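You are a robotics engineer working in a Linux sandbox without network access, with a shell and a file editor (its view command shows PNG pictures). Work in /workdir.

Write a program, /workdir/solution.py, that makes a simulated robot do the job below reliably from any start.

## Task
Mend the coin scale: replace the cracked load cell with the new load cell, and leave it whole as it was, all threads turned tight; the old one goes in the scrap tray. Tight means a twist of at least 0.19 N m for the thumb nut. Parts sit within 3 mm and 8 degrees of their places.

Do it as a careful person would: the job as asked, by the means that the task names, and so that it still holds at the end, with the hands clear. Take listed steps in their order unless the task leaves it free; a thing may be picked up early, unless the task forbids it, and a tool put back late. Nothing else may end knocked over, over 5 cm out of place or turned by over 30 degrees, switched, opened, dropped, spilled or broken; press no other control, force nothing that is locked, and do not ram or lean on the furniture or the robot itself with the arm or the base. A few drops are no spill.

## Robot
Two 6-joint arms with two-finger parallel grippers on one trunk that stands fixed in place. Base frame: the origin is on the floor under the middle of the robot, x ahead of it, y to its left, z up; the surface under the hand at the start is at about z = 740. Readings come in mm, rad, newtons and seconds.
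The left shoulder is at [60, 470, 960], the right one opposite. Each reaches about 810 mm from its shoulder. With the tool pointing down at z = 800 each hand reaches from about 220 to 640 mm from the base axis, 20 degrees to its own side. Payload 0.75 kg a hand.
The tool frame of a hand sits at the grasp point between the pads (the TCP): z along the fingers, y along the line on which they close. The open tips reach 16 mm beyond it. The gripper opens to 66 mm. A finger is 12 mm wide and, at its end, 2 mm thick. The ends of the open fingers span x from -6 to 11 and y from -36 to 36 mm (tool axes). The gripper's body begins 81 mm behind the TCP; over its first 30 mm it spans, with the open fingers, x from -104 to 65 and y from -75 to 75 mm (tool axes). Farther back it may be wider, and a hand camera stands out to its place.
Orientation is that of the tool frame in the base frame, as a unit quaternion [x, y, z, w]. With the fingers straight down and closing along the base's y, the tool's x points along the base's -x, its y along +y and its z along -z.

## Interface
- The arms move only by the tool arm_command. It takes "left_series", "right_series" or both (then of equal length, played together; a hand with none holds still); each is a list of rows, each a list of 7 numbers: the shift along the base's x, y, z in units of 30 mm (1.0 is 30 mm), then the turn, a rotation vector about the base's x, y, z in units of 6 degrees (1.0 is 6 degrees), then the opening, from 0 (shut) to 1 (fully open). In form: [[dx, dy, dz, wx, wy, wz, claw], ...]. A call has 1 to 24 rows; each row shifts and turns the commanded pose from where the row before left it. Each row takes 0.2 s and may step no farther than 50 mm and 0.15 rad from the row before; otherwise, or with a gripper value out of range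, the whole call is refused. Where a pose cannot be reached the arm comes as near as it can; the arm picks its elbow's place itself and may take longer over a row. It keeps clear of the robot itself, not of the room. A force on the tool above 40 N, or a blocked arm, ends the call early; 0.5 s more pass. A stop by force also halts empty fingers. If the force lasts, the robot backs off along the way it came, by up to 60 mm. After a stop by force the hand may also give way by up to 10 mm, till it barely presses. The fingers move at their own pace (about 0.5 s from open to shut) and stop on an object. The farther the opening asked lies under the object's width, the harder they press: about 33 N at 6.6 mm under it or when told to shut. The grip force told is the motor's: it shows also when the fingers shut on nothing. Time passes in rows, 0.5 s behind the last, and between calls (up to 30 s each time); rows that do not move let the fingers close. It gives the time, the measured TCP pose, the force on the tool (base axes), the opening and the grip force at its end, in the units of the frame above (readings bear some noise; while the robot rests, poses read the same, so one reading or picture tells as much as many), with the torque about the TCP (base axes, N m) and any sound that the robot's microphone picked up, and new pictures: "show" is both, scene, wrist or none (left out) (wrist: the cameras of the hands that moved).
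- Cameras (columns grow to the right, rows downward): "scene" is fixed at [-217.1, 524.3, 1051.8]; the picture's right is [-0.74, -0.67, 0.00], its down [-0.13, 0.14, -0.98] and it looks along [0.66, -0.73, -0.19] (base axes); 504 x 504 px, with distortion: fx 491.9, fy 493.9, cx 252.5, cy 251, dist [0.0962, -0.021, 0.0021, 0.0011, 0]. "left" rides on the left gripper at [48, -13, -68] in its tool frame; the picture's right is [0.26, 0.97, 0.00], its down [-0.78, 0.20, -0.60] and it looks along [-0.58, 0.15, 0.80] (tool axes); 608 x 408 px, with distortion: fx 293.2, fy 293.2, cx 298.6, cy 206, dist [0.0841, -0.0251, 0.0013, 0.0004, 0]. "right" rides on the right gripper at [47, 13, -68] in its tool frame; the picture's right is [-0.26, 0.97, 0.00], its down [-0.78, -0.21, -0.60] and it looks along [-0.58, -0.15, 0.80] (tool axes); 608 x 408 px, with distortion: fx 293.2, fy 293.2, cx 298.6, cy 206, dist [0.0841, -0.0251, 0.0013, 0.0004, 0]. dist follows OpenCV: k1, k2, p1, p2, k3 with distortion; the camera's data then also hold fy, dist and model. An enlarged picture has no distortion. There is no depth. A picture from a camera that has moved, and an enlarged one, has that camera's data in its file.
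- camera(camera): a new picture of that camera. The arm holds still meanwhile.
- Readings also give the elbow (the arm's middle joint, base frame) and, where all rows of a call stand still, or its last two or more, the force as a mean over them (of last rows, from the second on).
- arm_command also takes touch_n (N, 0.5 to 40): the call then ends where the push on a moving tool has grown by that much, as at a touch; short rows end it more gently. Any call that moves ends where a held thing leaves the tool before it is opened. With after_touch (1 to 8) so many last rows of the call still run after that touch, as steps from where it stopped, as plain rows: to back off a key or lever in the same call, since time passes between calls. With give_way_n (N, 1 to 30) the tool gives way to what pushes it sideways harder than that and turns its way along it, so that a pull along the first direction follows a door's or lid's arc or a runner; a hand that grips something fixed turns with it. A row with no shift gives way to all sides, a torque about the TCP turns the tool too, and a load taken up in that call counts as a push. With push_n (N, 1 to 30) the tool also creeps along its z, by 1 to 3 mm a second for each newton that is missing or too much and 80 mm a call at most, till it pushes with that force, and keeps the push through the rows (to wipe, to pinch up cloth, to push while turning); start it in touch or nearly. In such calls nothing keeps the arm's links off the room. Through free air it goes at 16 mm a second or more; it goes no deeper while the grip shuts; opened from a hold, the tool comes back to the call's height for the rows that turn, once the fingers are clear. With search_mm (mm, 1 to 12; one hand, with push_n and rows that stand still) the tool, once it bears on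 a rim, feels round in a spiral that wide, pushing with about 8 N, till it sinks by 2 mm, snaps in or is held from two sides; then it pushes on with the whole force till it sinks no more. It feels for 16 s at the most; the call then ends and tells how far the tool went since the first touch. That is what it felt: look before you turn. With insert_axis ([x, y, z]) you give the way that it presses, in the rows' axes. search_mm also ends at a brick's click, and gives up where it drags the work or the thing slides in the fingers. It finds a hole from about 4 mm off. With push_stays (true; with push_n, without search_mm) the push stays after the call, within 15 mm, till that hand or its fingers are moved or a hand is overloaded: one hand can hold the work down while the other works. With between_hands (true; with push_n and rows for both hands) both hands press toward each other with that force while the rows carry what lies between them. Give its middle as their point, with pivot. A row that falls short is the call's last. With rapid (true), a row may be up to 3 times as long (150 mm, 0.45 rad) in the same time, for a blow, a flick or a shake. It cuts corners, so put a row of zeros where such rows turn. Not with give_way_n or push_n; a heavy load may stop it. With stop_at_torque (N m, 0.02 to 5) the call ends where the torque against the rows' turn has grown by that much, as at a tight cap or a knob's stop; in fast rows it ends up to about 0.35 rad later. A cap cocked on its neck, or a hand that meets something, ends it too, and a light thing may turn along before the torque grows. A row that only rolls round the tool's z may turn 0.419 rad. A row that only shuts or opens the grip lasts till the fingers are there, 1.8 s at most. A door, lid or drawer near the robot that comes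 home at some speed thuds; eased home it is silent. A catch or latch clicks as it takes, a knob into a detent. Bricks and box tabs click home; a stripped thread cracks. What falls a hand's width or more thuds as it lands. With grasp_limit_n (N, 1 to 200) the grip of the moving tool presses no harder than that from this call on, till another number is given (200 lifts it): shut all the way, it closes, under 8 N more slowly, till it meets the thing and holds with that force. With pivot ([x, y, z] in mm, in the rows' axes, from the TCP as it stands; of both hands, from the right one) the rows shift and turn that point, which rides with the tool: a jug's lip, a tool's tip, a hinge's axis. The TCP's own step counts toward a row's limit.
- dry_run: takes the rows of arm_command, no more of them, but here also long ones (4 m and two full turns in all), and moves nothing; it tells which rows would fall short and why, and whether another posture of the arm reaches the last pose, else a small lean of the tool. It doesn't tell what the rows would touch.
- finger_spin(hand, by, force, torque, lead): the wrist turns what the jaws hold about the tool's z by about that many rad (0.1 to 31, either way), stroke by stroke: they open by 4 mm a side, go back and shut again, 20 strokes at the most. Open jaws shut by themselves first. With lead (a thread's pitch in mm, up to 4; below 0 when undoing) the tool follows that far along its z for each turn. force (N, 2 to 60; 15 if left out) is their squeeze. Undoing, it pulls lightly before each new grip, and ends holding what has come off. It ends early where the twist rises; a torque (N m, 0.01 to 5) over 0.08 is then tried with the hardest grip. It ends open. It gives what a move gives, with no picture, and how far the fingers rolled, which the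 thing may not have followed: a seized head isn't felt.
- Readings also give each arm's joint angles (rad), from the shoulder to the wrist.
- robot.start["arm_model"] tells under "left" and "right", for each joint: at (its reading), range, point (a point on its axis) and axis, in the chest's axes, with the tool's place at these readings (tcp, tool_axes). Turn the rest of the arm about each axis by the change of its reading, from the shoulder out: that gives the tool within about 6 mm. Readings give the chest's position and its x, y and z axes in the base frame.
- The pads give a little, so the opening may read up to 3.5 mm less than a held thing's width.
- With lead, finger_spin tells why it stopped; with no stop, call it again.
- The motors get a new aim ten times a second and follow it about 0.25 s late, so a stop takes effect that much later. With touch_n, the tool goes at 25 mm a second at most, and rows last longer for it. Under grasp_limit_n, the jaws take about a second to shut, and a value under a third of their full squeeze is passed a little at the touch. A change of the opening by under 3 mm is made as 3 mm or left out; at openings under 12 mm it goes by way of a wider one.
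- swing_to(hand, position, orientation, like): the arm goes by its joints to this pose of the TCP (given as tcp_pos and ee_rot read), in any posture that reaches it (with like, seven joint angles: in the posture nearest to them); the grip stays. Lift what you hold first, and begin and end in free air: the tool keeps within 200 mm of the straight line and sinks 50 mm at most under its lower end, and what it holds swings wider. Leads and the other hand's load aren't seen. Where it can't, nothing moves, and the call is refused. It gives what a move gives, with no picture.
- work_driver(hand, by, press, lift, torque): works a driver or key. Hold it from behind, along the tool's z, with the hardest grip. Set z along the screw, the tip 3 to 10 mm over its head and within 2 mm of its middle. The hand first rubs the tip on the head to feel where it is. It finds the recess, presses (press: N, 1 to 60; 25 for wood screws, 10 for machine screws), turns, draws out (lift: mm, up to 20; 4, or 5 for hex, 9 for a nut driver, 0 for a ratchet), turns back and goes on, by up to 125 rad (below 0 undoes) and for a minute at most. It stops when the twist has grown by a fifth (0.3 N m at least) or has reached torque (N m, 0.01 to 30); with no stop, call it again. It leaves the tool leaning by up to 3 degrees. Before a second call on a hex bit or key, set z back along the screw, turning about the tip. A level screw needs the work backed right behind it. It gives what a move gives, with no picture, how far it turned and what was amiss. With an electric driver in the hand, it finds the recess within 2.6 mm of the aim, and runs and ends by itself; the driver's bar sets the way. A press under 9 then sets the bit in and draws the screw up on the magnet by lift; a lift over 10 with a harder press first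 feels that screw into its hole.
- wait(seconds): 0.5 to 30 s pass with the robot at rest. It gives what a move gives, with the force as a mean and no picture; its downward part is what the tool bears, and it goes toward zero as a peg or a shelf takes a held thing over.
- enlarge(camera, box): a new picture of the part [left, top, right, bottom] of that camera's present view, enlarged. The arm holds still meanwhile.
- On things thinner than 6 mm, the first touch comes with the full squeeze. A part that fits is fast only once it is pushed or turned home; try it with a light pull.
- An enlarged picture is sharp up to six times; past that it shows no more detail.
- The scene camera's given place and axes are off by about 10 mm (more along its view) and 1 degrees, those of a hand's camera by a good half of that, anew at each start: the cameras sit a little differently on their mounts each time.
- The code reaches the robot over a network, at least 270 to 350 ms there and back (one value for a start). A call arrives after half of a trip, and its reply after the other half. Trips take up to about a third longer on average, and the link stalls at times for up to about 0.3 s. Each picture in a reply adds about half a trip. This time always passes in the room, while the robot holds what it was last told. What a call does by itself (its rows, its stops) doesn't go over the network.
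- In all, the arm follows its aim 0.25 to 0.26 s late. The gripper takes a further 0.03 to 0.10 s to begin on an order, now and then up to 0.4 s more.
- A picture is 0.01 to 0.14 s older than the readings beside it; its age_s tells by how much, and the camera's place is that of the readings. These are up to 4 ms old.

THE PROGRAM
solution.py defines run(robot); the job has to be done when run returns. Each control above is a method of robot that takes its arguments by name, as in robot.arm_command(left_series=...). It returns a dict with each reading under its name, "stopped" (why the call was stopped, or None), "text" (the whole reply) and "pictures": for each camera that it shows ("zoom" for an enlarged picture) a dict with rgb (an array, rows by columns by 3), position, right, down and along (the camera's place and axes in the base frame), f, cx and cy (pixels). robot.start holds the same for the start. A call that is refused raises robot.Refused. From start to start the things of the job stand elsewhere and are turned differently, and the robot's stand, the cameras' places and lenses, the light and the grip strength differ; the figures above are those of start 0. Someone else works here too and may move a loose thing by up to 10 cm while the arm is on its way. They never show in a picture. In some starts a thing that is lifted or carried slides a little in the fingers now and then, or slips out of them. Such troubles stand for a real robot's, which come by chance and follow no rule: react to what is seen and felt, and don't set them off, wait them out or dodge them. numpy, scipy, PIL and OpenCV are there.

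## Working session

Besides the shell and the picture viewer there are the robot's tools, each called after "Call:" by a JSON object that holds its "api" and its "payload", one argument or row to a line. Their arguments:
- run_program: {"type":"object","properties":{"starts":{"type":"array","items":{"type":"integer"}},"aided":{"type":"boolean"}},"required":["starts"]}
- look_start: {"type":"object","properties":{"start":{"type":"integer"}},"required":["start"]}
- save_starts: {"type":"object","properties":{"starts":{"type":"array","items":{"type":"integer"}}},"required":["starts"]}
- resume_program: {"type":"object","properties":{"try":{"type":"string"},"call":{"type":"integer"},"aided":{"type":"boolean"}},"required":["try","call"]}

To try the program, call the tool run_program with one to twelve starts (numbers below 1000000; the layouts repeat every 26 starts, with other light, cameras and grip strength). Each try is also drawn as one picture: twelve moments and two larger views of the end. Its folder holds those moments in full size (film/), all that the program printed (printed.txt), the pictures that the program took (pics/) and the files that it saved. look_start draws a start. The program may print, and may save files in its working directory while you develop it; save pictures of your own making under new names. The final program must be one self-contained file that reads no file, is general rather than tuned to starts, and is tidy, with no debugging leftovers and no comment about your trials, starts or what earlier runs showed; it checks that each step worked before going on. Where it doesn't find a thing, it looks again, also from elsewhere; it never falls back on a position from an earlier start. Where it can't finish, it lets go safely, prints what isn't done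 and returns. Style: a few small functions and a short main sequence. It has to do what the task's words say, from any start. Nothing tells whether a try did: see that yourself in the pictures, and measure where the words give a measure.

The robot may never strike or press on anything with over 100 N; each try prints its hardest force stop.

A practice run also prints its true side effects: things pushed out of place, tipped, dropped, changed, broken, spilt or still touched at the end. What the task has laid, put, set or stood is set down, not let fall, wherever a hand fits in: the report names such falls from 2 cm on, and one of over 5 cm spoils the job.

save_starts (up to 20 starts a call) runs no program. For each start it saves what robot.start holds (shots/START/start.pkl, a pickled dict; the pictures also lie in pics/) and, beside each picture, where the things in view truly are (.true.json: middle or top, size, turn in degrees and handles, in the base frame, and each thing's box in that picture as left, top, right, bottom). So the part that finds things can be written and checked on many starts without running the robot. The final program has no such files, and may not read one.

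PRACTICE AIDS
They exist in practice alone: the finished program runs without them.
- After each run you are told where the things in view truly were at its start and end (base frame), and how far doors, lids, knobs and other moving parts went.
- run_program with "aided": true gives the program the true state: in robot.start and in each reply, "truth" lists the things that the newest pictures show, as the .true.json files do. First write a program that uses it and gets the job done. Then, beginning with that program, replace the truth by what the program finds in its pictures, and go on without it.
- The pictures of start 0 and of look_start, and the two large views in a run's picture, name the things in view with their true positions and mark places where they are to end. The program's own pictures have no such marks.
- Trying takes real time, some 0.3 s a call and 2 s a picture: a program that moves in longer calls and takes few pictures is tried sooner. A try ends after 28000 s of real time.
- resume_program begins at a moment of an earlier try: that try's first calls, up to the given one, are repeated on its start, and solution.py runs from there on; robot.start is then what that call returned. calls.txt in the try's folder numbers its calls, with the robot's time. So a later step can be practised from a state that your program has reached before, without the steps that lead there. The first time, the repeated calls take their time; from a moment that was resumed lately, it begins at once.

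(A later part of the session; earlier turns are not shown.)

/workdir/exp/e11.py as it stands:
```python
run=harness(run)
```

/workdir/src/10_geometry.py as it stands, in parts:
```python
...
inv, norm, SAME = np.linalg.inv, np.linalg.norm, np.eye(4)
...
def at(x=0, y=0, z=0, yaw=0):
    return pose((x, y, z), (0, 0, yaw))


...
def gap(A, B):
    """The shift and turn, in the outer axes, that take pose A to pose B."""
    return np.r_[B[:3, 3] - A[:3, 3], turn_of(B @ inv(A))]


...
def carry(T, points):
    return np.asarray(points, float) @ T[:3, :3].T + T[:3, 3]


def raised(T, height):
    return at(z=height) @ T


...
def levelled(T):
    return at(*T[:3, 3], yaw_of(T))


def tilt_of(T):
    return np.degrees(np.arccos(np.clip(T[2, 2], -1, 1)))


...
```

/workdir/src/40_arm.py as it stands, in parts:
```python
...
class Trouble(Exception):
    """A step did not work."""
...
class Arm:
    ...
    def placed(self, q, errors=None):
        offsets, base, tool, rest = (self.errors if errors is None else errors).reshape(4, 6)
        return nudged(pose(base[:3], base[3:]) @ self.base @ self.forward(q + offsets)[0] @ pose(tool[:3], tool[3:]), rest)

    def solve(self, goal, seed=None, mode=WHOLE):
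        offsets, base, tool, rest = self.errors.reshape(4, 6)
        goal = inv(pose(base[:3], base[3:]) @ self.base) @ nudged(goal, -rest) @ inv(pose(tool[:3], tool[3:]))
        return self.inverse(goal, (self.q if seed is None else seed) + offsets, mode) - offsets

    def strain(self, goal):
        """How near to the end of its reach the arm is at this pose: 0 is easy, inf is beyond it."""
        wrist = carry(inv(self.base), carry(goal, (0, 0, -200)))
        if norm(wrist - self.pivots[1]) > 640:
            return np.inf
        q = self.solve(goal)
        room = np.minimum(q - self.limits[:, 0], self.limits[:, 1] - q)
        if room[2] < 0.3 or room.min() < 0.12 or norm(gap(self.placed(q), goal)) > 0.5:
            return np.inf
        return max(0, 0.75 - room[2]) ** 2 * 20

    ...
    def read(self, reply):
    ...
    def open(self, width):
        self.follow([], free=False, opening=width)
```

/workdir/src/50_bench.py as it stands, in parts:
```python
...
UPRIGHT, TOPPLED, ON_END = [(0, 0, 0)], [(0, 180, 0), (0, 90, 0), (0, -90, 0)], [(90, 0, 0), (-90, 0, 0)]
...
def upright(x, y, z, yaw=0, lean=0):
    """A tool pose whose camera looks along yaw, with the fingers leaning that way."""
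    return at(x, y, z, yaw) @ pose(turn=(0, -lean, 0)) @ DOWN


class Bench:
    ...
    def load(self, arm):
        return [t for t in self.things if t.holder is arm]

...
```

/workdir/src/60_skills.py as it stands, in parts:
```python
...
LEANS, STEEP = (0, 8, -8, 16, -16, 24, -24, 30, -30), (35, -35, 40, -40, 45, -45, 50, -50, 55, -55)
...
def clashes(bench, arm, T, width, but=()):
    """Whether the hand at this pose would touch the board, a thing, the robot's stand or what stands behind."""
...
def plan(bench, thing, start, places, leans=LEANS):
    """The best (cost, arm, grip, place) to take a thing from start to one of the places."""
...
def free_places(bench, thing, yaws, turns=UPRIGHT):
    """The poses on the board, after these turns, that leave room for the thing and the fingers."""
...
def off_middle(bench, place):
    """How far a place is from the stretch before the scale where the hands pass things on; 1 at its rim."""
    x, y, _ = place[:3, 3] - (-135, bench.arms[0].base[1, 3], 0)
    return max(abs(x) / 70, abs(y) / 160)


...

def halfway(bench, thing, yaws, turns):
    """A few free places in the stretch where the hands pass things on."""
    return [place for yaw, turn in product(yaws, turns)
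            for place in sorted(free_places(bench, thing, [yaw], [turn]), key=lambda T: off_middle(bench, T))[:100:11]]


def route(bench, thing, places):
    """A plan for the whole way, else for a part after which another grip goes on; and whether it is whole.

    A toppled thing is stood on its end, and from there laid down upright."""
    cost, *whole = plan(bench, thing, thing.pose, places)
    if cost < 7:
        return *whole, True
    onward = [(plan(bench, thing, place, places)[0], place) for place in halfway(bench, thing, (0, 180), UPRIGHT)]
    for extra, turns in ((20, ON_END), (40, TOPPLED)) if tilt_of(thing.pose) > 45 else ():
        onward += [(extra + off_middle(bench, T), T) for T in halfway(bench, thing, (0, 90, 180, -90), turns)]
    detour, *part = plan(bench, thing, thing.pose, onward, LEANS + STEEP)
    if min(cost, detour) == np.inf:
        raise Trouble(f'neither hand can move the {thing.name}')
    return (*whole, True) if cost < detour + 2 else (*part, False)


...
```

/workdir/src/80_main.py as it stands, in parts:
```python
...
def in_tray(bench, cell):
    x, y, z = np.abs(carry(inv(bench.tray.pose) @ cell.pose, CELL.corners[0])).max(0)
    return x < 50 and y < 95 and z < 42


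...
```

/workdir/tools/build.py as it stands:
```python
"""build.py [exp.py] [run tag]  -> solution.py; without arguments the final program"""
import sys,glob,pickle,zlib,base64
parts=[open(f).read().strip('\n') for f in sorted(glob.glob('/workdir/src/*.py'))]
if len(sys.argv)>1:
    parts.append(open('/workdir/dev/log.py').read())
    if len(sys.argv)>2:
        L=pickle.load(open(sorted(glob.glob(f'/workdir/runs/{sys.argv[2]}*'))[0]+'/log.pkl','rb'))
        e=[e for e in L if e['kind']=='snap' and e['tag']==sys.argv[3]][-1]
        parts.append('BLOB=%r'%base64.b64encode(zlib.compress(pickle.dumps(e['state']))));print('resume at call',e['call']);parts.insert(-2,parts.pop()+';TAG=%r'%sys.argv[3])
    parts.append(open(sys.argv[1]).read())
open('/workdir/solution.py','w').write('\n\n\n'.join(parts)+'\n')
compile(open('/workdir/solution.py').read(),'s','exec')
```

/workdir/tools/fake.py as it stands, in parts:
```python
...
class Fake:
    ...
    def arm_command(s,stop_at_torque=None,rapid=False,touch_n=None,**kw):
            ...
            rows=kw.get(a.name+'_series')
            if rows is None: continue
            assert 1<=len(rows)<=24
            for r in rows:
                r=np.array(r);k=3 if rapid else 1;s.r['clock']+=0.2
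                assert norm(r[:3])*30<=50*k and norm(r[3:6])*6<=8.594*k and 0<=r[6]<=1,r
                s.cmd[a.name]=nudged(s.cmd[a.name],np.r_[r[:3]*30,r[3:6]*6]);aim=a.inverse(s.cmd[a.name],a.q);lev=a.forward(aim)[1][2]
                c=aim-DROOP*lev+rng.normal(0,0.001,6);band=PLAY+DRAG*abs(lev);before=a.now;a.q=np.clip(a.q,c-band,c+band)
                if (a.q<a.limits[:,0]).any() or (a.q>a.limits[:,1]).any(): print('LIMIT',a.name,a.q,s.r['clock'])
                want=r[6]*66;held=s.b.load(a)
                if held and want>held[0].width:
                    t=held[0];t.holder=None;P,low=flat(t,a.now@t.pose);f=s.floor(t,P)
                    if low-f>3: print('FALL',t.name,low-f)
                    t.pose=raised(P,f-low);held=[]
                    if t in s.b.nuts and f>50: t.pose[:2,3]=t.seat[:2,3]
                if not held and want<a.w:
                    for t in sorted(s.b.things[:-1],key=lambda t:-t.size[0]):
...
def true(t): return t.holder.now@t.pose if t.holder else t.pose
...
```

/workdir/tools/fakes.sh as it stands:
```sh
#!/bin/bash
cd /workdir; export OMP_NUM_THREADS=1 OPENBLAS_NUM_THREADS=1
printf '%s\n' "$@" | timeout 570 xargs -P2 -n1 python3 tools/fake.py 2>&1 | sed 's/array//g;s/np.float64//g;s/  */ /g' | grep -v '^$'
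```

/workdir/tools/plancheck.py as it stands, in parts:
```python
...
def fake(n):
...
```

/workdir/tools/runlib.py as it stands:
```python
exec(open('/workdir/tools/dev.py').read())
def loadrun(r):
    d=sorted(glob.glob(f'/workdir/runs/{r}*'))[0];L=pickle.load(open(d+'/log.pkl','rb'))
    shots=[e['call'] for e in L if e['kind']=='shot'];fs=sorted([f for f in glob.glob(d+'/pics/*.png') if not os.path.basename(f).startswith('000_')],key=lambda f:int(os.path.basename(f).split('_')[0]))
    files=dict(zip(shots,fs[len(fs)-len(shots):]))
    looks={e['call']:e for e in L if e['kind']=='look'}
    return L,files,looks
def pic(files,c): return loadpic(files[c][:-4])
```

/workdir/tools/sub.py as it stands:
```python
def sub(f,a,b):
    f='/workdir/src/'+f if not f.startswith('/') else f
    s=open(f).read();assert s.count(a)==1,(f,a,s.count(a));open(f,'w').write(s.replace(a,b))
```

```bash
cd /workdir && export OMP_NUM_THREADS=1 OPENBLAS_NUM_THREADS=1; (python3 tmp/v1.py 0 1 2 3 > tmp/o1 2>&1 &  python3 tmp/v1.py 6 13 14 22 > tmp/o2 2>&1; wait); cat tmp/o1 tmp/o2
```

```text
0 right scale 2 [np.float64(0.83), np.float64(0.82), np.float64(0.82), np.float64(0.39), np.float64(0.39), np.float64(0.35)] [-0.2 -0.1  0.3 -0.   0.1  0. ] 2.3s
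   new load cell False [ 110.1 -237.9   -4.3    6.8    0.7   -9.2] 0.0s
   scrap tray True [ 0.1 -0.2  1.  -1.2 -1.2 -0.3] 7.6s
0 left scale 1 [np.float64(0.8), np.float64(0.79), np.float64(0.79)] [-0.2  0.2  0.7  0.1 -0.  -0. ] 1.6s
   new load cell True [-0.2  5.5 -0.1 10.9  1.7  3.2] 2.9s
1 right scale 1 [np.float64(0.77), np.float64(0.63), np.float64(0.57)] [-0.1 -0.2  0.5 -0.  -0.1 -0.1] 1.6s
   new load cell False [ 165.5 -226.2   -1.3   -0.7   -2.    83.9] 0.0s
   scrap tray True [-0.2 -0.3 -0.3 -1.4  0.9 -0.2] 3.2s
1 left scale 3 [np.float64(0.77), np.float64(0.72), np.float64(0.71), np.float64(0.35), np.float64(0.34), np.float64(0.3)] [-0.   0.   0.  -0.1  0.1 -0. ] 3.8s
   new load cell True [ 0.1  0.8 -1.1 -0.3  0.3  0. ] 2.4s
2 right scale 2 [np.float64(0.81), np.float64(0.81), np.float64(0.45), np.float64(0.43), np.float64(0.36), np.float64(0.35)] [-0.2 -0.1  0.4  0.1  0.1  0. ] 3.2s
   new load cell False [  16.  -212.2   -0.8   -0.9   -0.3  -11.9] 0.5s
   scrap tray True [-0.4  0.1  1.2 -0.4  0.7  0.1] 7.4s
2 left scale 1 [np.float64(0.72), np.float64(0.72), np.float64(0.71)] [-0.3  0.5  0.3  0.2  0.1  0. ] 1.5s
   new load cell True [-0.2 -0.1  0.3 -0.1  0.1 -0. ] 0.4s
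3 right scale 3 [np.float64(0.81), np.float64(0.65), np.float64(0.41), np.float64(0.41), np.float64(0.36), np.float64(0.35)] [-0.1  0.   0.2  0.   0.1 -0. ] 3.6s
   new load cell False [  16.5 -226.9   -2.    -2.     1.    61.3] 0.0s
   scrap tray True [   0.     0.3    0.3    0.8    4.5 -179.8] 8.2s
3 left scale 1 [np.float64(0.77), np.float64(0.77), np.float64(0.77)] [-0.1  0.   0.7 -0.  -0.1 -0. ] 1.5s
   new load cell True [ 0.1 -0.8 -2.1 -3.7  0.2 -0. ] 1.9s
6 right scale 2 [np.float64(0.82), np.float64(0.48), np.float64(0.44), np.float64(0.44), np.float64(0.39), np.float64(0.39)] [-0.1 -0.   0.2  0.   0.1  0. ] 2.9s
   new load cell False [  90.9 -212.8    4.9    1.9   -7.1  -77.3] 0.5s
   scrap tray True [-0.1 -1.4  2.4  0.9  0.1  0.4] 9.4s
6 left scale 1 [np.float64(0.75), np.float64(0.75), np.float64(0.75)] [-0.2  0.5  0.3  0.2  0.   0.1] 1.4s
   new load cell True [ 2.7  2.2  5.2  3.7 -3.8  0.1] 2.2s
13 right scale 4 [np.float64(0.81), np.float64(0.55), np.float64(0.53), np.float64(0.42), np.float64(0.38), np.float64(0.33)] [-0.2 -0.   0.4 -0.   0.2  0. ] 4.4s
   new load cell False [  24.4 -232.4   -0.4    0.3    0.2  -69.4] 0.5s
   scrap tray True [-1.5 -0.4  4.4  1.7 -5.5  0.1] 5.9s
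13 left scale 2 [np.float64(0.77), np.float64(0.68), np.float64(0.53), np.float64(0.35), np.float64(0.35), np.float64(0.35)] [-0.1 -0.   0.3 -0.1  0.  -0. ] 2.0s
   new load cell True [ 0.4  4.   2.7  8.2 -2.3 -0.1] 2.3s
14 right scale 1 [np.float64(0.81), np.float64(0.72), np.float64(0.64)] [-0.4 -0.3  0.8 -0.2  0.2  0. ] 1.7s
   new load cell False [  92.  -229.3   -4.    -0.4   -1.5   24.5] 0.0s
   scrap tray True [-0.2  0.6  2.2 -0.2  0.2  0.3] 8.8s
14 left scale 2 [np.float64(0.73), np.float64(0.73), np.float64(0.69), np.float64(0.37), np.float64(0.33), np.float64(0.32)] [-0.2  0.1  0.6 -0.   0.   0. ] 3.2s
   new load cell True [-0.9 -1.6 -1.9 -1.8  2.   0.1] 2.5s
22 right scale 4 [np.float64(0.83), np.float64(0.51), np.float64(0.49), np.float64(0.45), np.float64(0.41), np.float64(0.35)] [-0.2 -0.   0.2  0.   0.3  0. ] 4.1s
   new load cell False [  81.2 -232.6   -5.1    2.5    1.8   61.7] 0.0s
   scrap tray True [ 0.1  2.1  1.5 -0.6 -0.1  0. ] 3.8s
22 left scale 2 [np.float64(0.77), np.float64(0.76), np.float64(0.71), np.float64(0.43), np.float64(0.32), np.float64(0.31)] [-0.3  0.1  0.8 -0.   0.2 -0. ] 1.9s
   new load cell True [-1.9  2.2 -2.8  2.5  2.9  0.5] 1.8s
```

```bash
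cd /workdir && cat > tmp/ed.py <<'EOF'
exec(open('/workdir/tools/sub.py').read())
sub('40_arm.py',"if room[2] < 0.3 or room.min() < 0.12 or norm(gap(self.placed(q), goal)) > 0.5:","if room[2] < 0.3 or room.min() < 0.12 or q[4] < 0.55 or norm(gap(self.placed(q), goal)) > 0.5:")
f='60_skills.py'
sub(f,"""    onward = [(plan(bench, thing, place, places)[0], place) for place in halfway(bench, thing, (0, 180), UPRIGHT)]
    for extra, turns in ((20, ON_END), (40, TOPPLED)) if tilt_of(thing.pose) > 45 else ():
        onward += [(extra + off_middle(bench, T), T) for T in halfway(bench, thing, (0, 90, 180, -90), turns)]
    detour, *part = plan(bench, thing, thing.pose, onward, LEANS + STEEP)
    if min(cost, detour) == np.inf:
        raise Trouble(f'neither hand can move the {thing.name}')
    return (*whole, True) if cost < detour + 2 else (*part, False)
""","""    for turns, leans in ((UPRIGHT, LEANS), (ON_END, STEEP), (TOPPLED, STEEP)):
        places = [(plan(bench, thing, place, places, leans)[0], place) for place in halfway(bench, thing, turns)]
        detour, *part = plan(bench, thing, thing.pose, places, LEANS + STEEP)
        if min(cost, detour) < np.inf:
            return (*whole, True) if cost < detour + 2 else (*part, False)
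    raise Trouble(f'neither hand can move the {thing.name}')
""")
sub(f,"""def halfway(bench, thing, yaws, turns):
    \"\"\"A few free places in the stretch where the hands pass things on.\"\"\"
    return [place for yaw, turn in product(yaws, turns)
            for place in sorted(free_places(bench, thing, [yaw], [turn]), key=lambda T: off_middle(bench, T))[:100:11]]
""","""def halfway(bench, thing, turns):
    \"\"\"A few free places in the stretch where the hands pass things on.\"\"\"
    return [place for yaw, turn in product((0, 180, 90, -90), turns) for place in sorted(
        free_places(bench, thing, [yaw], [turn]), key=lambda T: off_middle(bench, T))[:100:11 * len(turns)]]
""")
sub('80_main.py',"carry(inv(bench.tray.pose) @ cell.pose","carry(inv(levelled(bench.tray.pose)) @ cell.pose")
sub('/workdir/tools/fake.py',"print('LIMIT',a.name,a.q,s.r['clock'])","print('LIMIT',a.name,a.q,s.r['clock']);sys.exit()")
EOF
python3 tmp/ed.py; python3 tools/build.py exp/e11.py; for c in "slip2 1" "slip2 2" "slip3 1" "slip7 2"; do set -- $c; echo == $c; EV=$1 REST=$2 timeout 140 tools/fakes.sh 0 13 | cut -c1-200; grep -h ROUTE tmp/fake/log_13.txt | grep half | cut -c1-90 | head -8; done
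```

```text
== slip2 1
[59 130s] ROUTE scoop carrier right tilts 35 55 up [-0.  0. -1.] [0. 1. 0.] grip at [-0.  
[74 165s] ROUTE scoop carrier left tilts 54 35 up [0. 1. 0.] [0. 0. 1.] grip at [-0.   10.
[194 442s] ROUTE cracked load cell left tilts 0 0 up [0. 0. 1.] [0. 0. 1.] grip at [-0.  2
== slip2 2
SLIP scoop carrier [ 18. -171.]
Trouble: the scoop carrier is not in the fingers.
13 OK 931s calls 463 cpu 76 [(-0.1), (-0.09)]
SLIP scoop carrier [-120. -104.]
Trouble: the scoop carrier is not in the fingers.
0 OK 1103s calls 520 cpu 107 [(-0.1), (-0.1)]
[59 130s] ROUTE scoop carrier right tilts 0 0 up [-1.  0.  0.] [-1.  0.  0.] grip at [-10.
[73 155s] ROUTE scoop carrier right tilts 35 55 up [-1.  0.  0.] [ 0. -1.  0.] grip at [-8
[88 188s] ROUTE scoop carrier left tilts 55 35 up [ 0. -1.  0.] [0. 0. 1.] grip at [ -0.  
[210 473s] ROUTE cracked load cell left tilts 0 0 up [0. 0. 1.] [0. 0. 1.] grip at [-0.  2
== slip3 1
== slip7 2
SLIP cracked load cell [-145. -75.]
Trouble: the cracked load cell is not in the fingers.
13 OK 816s calls 404 cpu 20 [(-0.1), (-0.1)]
SLIP new load cell [-108. 241.]
Trouble: the new load cell is not in the fingers.
0 OK 1075s calls 507 cpu 82 [(-0.09), (-0.1)]
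[137 304s] ROUTE cracked load cell left tilts 0 0 up [0. 0. 1.] [0. 0. 1.] grip at [-0.  2
```

```bash
cd /workdir; pkill -f fake.py; for c in "slip2 1" "slip3 1"; do set -- $c; echo == $c; EV=$1 REST=$2 timeout 280 tools/fakes.sh 0 13 | cut -c1-200; grep -hE 'ROUTE|TROUBLE' tmp/fake/log_0.txt tmp/fake/log_13.txt | grep -v whole | cut -c1-120 | head -12; done
```

```text
== slip2 1
SLIP scoop carrier [ 22. -163.]
Trouble: the scoop carrier is not in the fingers.
13 OK 887s calls 434 cpu 26 [(-0.1), (-0.1)]
SLIP scoop carrier [-127. -99.]
Trouble: the scoop carrier is not in the fingers.
Trouble: neither hand can move the scoop carrier.
Trouble: neither hand can move the scoop carrier.
Trouble: neither hand can move the scoop carrier.
Trouble: neither hand can move the scoop carrier.
Trouble: neither hand can move the scoop carrier.
Trouble: neither hand can move the scoop carrier.
Trouble: neither hand can move the scoop carrier.
Stopped: a step keeps failing. Not done: take off the carrier, undo one nut, undo the other nut, take off the plate, scrap the cracked cell, fit the new cell, fit the plate, screw on one nut, screw on
0 [('cell', ([ 0., 27., 28.]), 0), ('cell', ([-110., 242., 0.]), 12), ('plate', ([ 0., 72., 50.]), 90), ('nut', ([-28., 72., 59.]), 0), ('nut', ([28., 72., 59.]), 0), ('carrier', ([-127., -99., 19.]),
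[48 107s] TROUBLE the scoop carrier is not in the fingers ['put_aside', 'bring', 'take', 'lift', 'go', 'check_grip', 'lo
[61 136s] TROUBLE neither hand can move the scoop carrier ['run', 'attempt', 'attempt', 'put_aside', 'bring', 'route']
[62 138s] TROUBLE neither hand can move the scoop carrier ['run', 'attempt', 'attempt', 'put_aside', 'bring', 'route']
[63 140s] TROUBLE neither hand can move the scoop carrier ['run', 'attempt', 'attempt', 'put_aside', 'bring', 'route']
[63 140s] TROUBLE neither hand can move the scoop carrier ['run', 'attempt', 'attempt', 'put_aside', 'bring', 'route']
[63 140s] TROUBLE neither hand can move the scoop carrier ['run', 'attempt', 'attempt', 'put_aside', 'bring', 'route']
[63 140s] TROUBLE neither hand can move the scoop carrier ['run', 'attempt', 'attempt', 'put_aside', 'bring', 'route']
[63 140s] TROUBLE neither hand can move the scoop carrier ['run', 'attempt', 'attempt', 'put_aside', 'bring', 'route']
[63 140s] TROUBLE a step keeps failing ['<module>', 'run', 'run', 'attempt', 'attempt']
[44 93s] TROUBLE the scoop carrier is not in the fingers ['put_aside', 'bring', 'take', 'lift', 'go', 'check_grip', 'los
[59 130s] ROUTE scoop carrier right tilts 35 55 up [-0.  0. -1.] [0. 1. 0.] grip at [-0.    6.88  0.37] x [-0.   -0.82 -
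[74 165s] ROUTE scoop carrier left tilts 54 35 up [0. 1. 0.] [0. 0. 1.] grip at [-0.   10.25 19.13] x [-0.   -0.82  0.57
== slip3 1
[86 203s] TROUBLE the thumb nut is not in the fingers ['attempt', 'unscrew', 'undo', 'lift', 'go', 'check_grip', 'lose']
[100 236s] TROUBLE neither hand can move the thumb nut ['attempt', 'attempt', 'unscrew', 'put_aside', 'bring', 'route']
[101 238s] TROUBLE neither hand can move the thumb nut ['attempt', 'attempt', 'unscrew', 'put_aside', 'bring', 'route']
[102 240s] TROUBLE neither hand can move the thumb nut ['attempt', 'attempt', 'unscrew', 'put_aside', 'bring', 'route']
[102 240s] TROUBLE neither hand can move the thumb nut ['attempt', 'attempt', 'unscrew', 'put_aside', 'bring', 'route']
[102 240s] TROUBLE neither hand can move the thumb nut ['attempt', 'attempt', 'unscrew', 'put_aside', 'bring', 'route']
[102 240s] TROUBLE neither hand can move the thumb nut ['attempt', 'attempt', 'unscrew', 'put_aside', 'bring', 'route']
[81 182s] TROUBLE the thumb nut is not in the fingers ['attempt', 'unscrew', 'undo', 'lift', 'go', 'check_grip', 'lose']
[95 216s] TROUBLE neither hand can move the thumb nut ['attempt', 'attempt', 'unscrew', 'put_aside', 'bring', 'route']
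[96 217s] TROUBLE neither hand can move the thumb nut ['attempt', 'attempt', 'unscrew', 'put_aside', 'bring', 'route']
[97 219s] TROUBLE neither hand can move the thumb nut ['attempt', 'attempt', 'unscrew', 'put_aside', 'bring', 'route']
[97 219s] TROUBLE neither hand can move the thumb nut ['attempt', 'attempt', 'unscrew', 'put_aside', 'bring', 'route']
```

```bash
cd /workdir; cat > tools/mk.py <<'EOF'
exec(open('/workdir/tools/dev.py').read())
import time,types
def fake(n):
    r=types.SimpleNamespace(start=pickle.load(open(f'/workdir/shots/{n}/start.pkl','rb')))
    T={}
    for f in glob.glob(f'/workdir/shots/{n}/pics/*.true.json'):
        for t in json.load(open(f))['things']: T[t['name']]=t
    b=Bench(r);c=np.array(T['coin scale base']['centre']);o=np.r_[c[:2],749]
    for a in b.arms: a.base=at(*-o);a.q=a.solve(upright(-100,100*a.side,150,-30*a.side))
    t=T['new load cell'];b.new.pose=at(*(np.array(t['centre'])-o)[:2],0,t['yaw']+90);b.tray.pose=at(-115,-250);b.tray.lost=b.new.lost=False
    b.free[2:-4,2:-2]=True
    return b,o
EOF
cat > tmp/s1.py <<'EOF'
exec(open('/workdir/tools/mk.py').read())
b,o=fake(0)
for t in (b.scoop,b.carrier): t.lost=True
arm=b.arms[0]
for P in ((-135,20),(-135,100),(-160,180)):
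  print(P,'rows: lean; cols: yaw 0..330; . unreachable, w wrist, c clash, # ok')
  for lean in (35,40,45,50,55,-35,-40,-45,-50,-55):
    s=''
    for yaw in range(0,360,15):
        T=at(*P,0)@upright(0,0,25,yaw,lean);R=raised(T,45);q=arm.solve(R)
        s+=('w' if q[4]<0.55 else 'l' if (np.minimum(q - arm.limits[:, 0], arm.limits[:, 1] - q)[3:]<0.12).any() else '.') if arm.strain(R)==np.inf else 'c' if clashes(b,arm,T,40) else '#'
    print('%4d'%lean,s)
EOF
python3 tmp/s1.py
```

```text
(-135, 20) rows: lean; cols: yaw 0..330; . unreachable, w wrist, c clash, # ok
  35 ####.l..l.ll.ccc#cwwwww#
  40 ###.llllllll.cccccwwwww#
  45 ##c.lllllll...ccccwwwww#
  50 ##c.llllllll..ccccwwwww#
  55 #cc.llllllll..cccc#wwwcc
 -35 .ccc#cwwwwwccccc.lllllll
 -40 .cccccwwwwwcccc..lllllll
 -45 l.ccccwwwwwcccc.llllllll
 -50 l.ccccwwwwwcccclllllllll
 -55 l.cccccwwwwcccc.llllllll
(-135, 100) rows: lean; cols: yaw 0..330; . unreachable, w wrist, c clash, # ok
  35 ########llccc#ccccwwwww#
  40 #######.ll.cccccccwwwww#
  45 ##c###.llll.ccccccwwwww#
  50 ##cc#.llllllcccccccwwww#
  55 #ccc#.llllll.cccccc#wwcc
 -35 ccc###wwwwwccccc###ccccc
 -40 ccc#ccwwwwwccccc###.ll.c
 -45 ccc#ccwwwwwccccc##.llll.
 -50 cccccccwwwwcccccc.llllll
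 -55 .cccccccwwlcccccc.llllll
(-160, 180) rows: lean; cols: yaw 0..330; . unreachable, w wrist, c clash, # ok
  35 ccccc###ll########wwwwww
  40 ccccc###ll####ccccwwwwww
  45 cccccc##ll##cccccccwwwwc
  50 cccccc##llccccccccccwwcc
  55 cccccc##llccccccccccwlcc
 -35 ######wwwwwwccccc####cc#
 -40 ####ccwwwwwwccccc###cccc
 -45 ###ccccwwwwccccccc##cccc
 -50 cccccccccllccccccccccccc
 -55 cccccccccllccccccccccccc
```

```bash
cd /workdir && cat > tmp/ed.py <<'EOF'
exec(open('/workdir/tools/sub.py').read())
f='60_skills.py'
sub(f,"""((UPRIGHT, LEANS), (ON_END, STEEP), (TOPPLED, STEEP)):""","""((UPRIGHT, LEANS), (ON_END, STEEP), (ON_END, LEANS), (TOPPLED, STEEP)):""")
sub(f,"""    return [place for yaw, turn in product((0, 180, 90, -90), turns) for place in sorted(
        free_places(bench, thing, [yaw], [turn]), key=lambda T: off_middle(bench, T))[:100:11 * len(turns)]]
""","""    return [place for yaw, turn in product(range(0, 360, 30), turns) for place in sorted(
        free_places(bench, thing, [yaw], [turn]), key=lambda T: off_middle(bench, T))[:160:20 * len(turns)]]
""")
EOF
python3 tmp/ed.py; python3 tools/build.py exp/e11.py; tools/fakes.sh 0 13 1 2;grep -hE 'ROUTE|TROUBLE' tmp/fake/log_{0,13,1,2}.txt | grep -v whole | cut -c1-260; for c in  "slip3 1"; do set -- $c; echo == $c; EV=$1 REST=$2 timeout 280 tools/fakes.sh 0 13 | cut -c1-200; grep -hE 'ROUTE|TROUBLE' tmp/fake/log_0.txt tmp/fake/log_13.txt | grep -v whole | cut -c1-120 | head -12; done
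```

```text
13 OK 756s calls 380 cpu 14 [(-0.1), (-0.1)]
0 OK 934s calls 448 cpu 16 [(-0.1), (-0.1)]
1 OK 765s calls 384 cpu 13 [(-0.1), (-0.1)]
2 OK 1137s calls 545 cpu 30 [(-0.09), (-0.09)]
[97 216s] SWING 320 step 24 down 0.0 -> yaw 485.0 off [-0.17 -0.58  1.74  [97 219s] TROUBLE neither hand can move the thumb nut ['attempt', 'attempt', 'unscrew', 'put_aside', 'bring', 'route']
[97 219s] TROUBLE a step keeps failing ['<module>', 'run', 'run', 'attempt', 'attempt']
[137 304s] ROUTE cracked load cell left tilts 0 0 up [0. 0. 1.] [0. 0. 1.] grip at [-0.  22.  21.9] x [-0.  1. -0.] from [ 0. 27. 28.  0.  0.  0.] to [-132.  -80.    0.    0.    0.    0.] half
[140 311s] ROUTE cracked load cell left tilts 0 0 up [0. 0. 1.] [0. 0. 1.] grip at [-0.  22.  21.9] x [-0.  1. -0.] from [ 0. 27. 28.  0.  0.  0.] to [-132.  -80.    0.    0.    0.   30.] half
[225 528s] ROUTE new load cell left tilts 0 0 up [0. 0. 1.] [0. 0. 1.] grip at [-0.  22.  21.9] x [-0.  1. -0.] from [-14. 214.   0.   0.   0.  11.] to [-132.  120.    0.    0.    0.    0.] half
== slip3 1
[86 203s] TROUBLE the thumb nut is not in the fingers ['attempt', 'unscrew', 'undo', 'lift', 'go', 'check_grip', 'lose']
[100 236s] ROUTE thumb nut right tilts 0 0 up [-0.  0. -1.] [-0.  0. -1.] grip at [-0.  -0.  -6.1] x [ 0.5  -0.87  0.  ]
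[81 182s] TROUBLE the thumb nut is not in the fingers ['attempt', 'unscrew', 'undo', 'lift', 'go', 'check_grip', 'lose']
[95 216s] ROUTE thumb nut left tilts 0 0 up [-0.  0. -1.] [-0.  0. -1.] grip at [-0.   0.  -6.1] x [1. 0. 0.] from [-56.
[109 241s] ROUTE thumb nut right tilts 40 50 up [-0.  0. -1.] [ 0. -1.  0.] grip at [ 0.   -7.71 -3.37] x [-0.    0.77 -
```

```bash
cd /workdir; pkill -f fake.py; python3 tools/build.py exp/e11.py; cp -r src old/src_d
```

```text
(no output)
```

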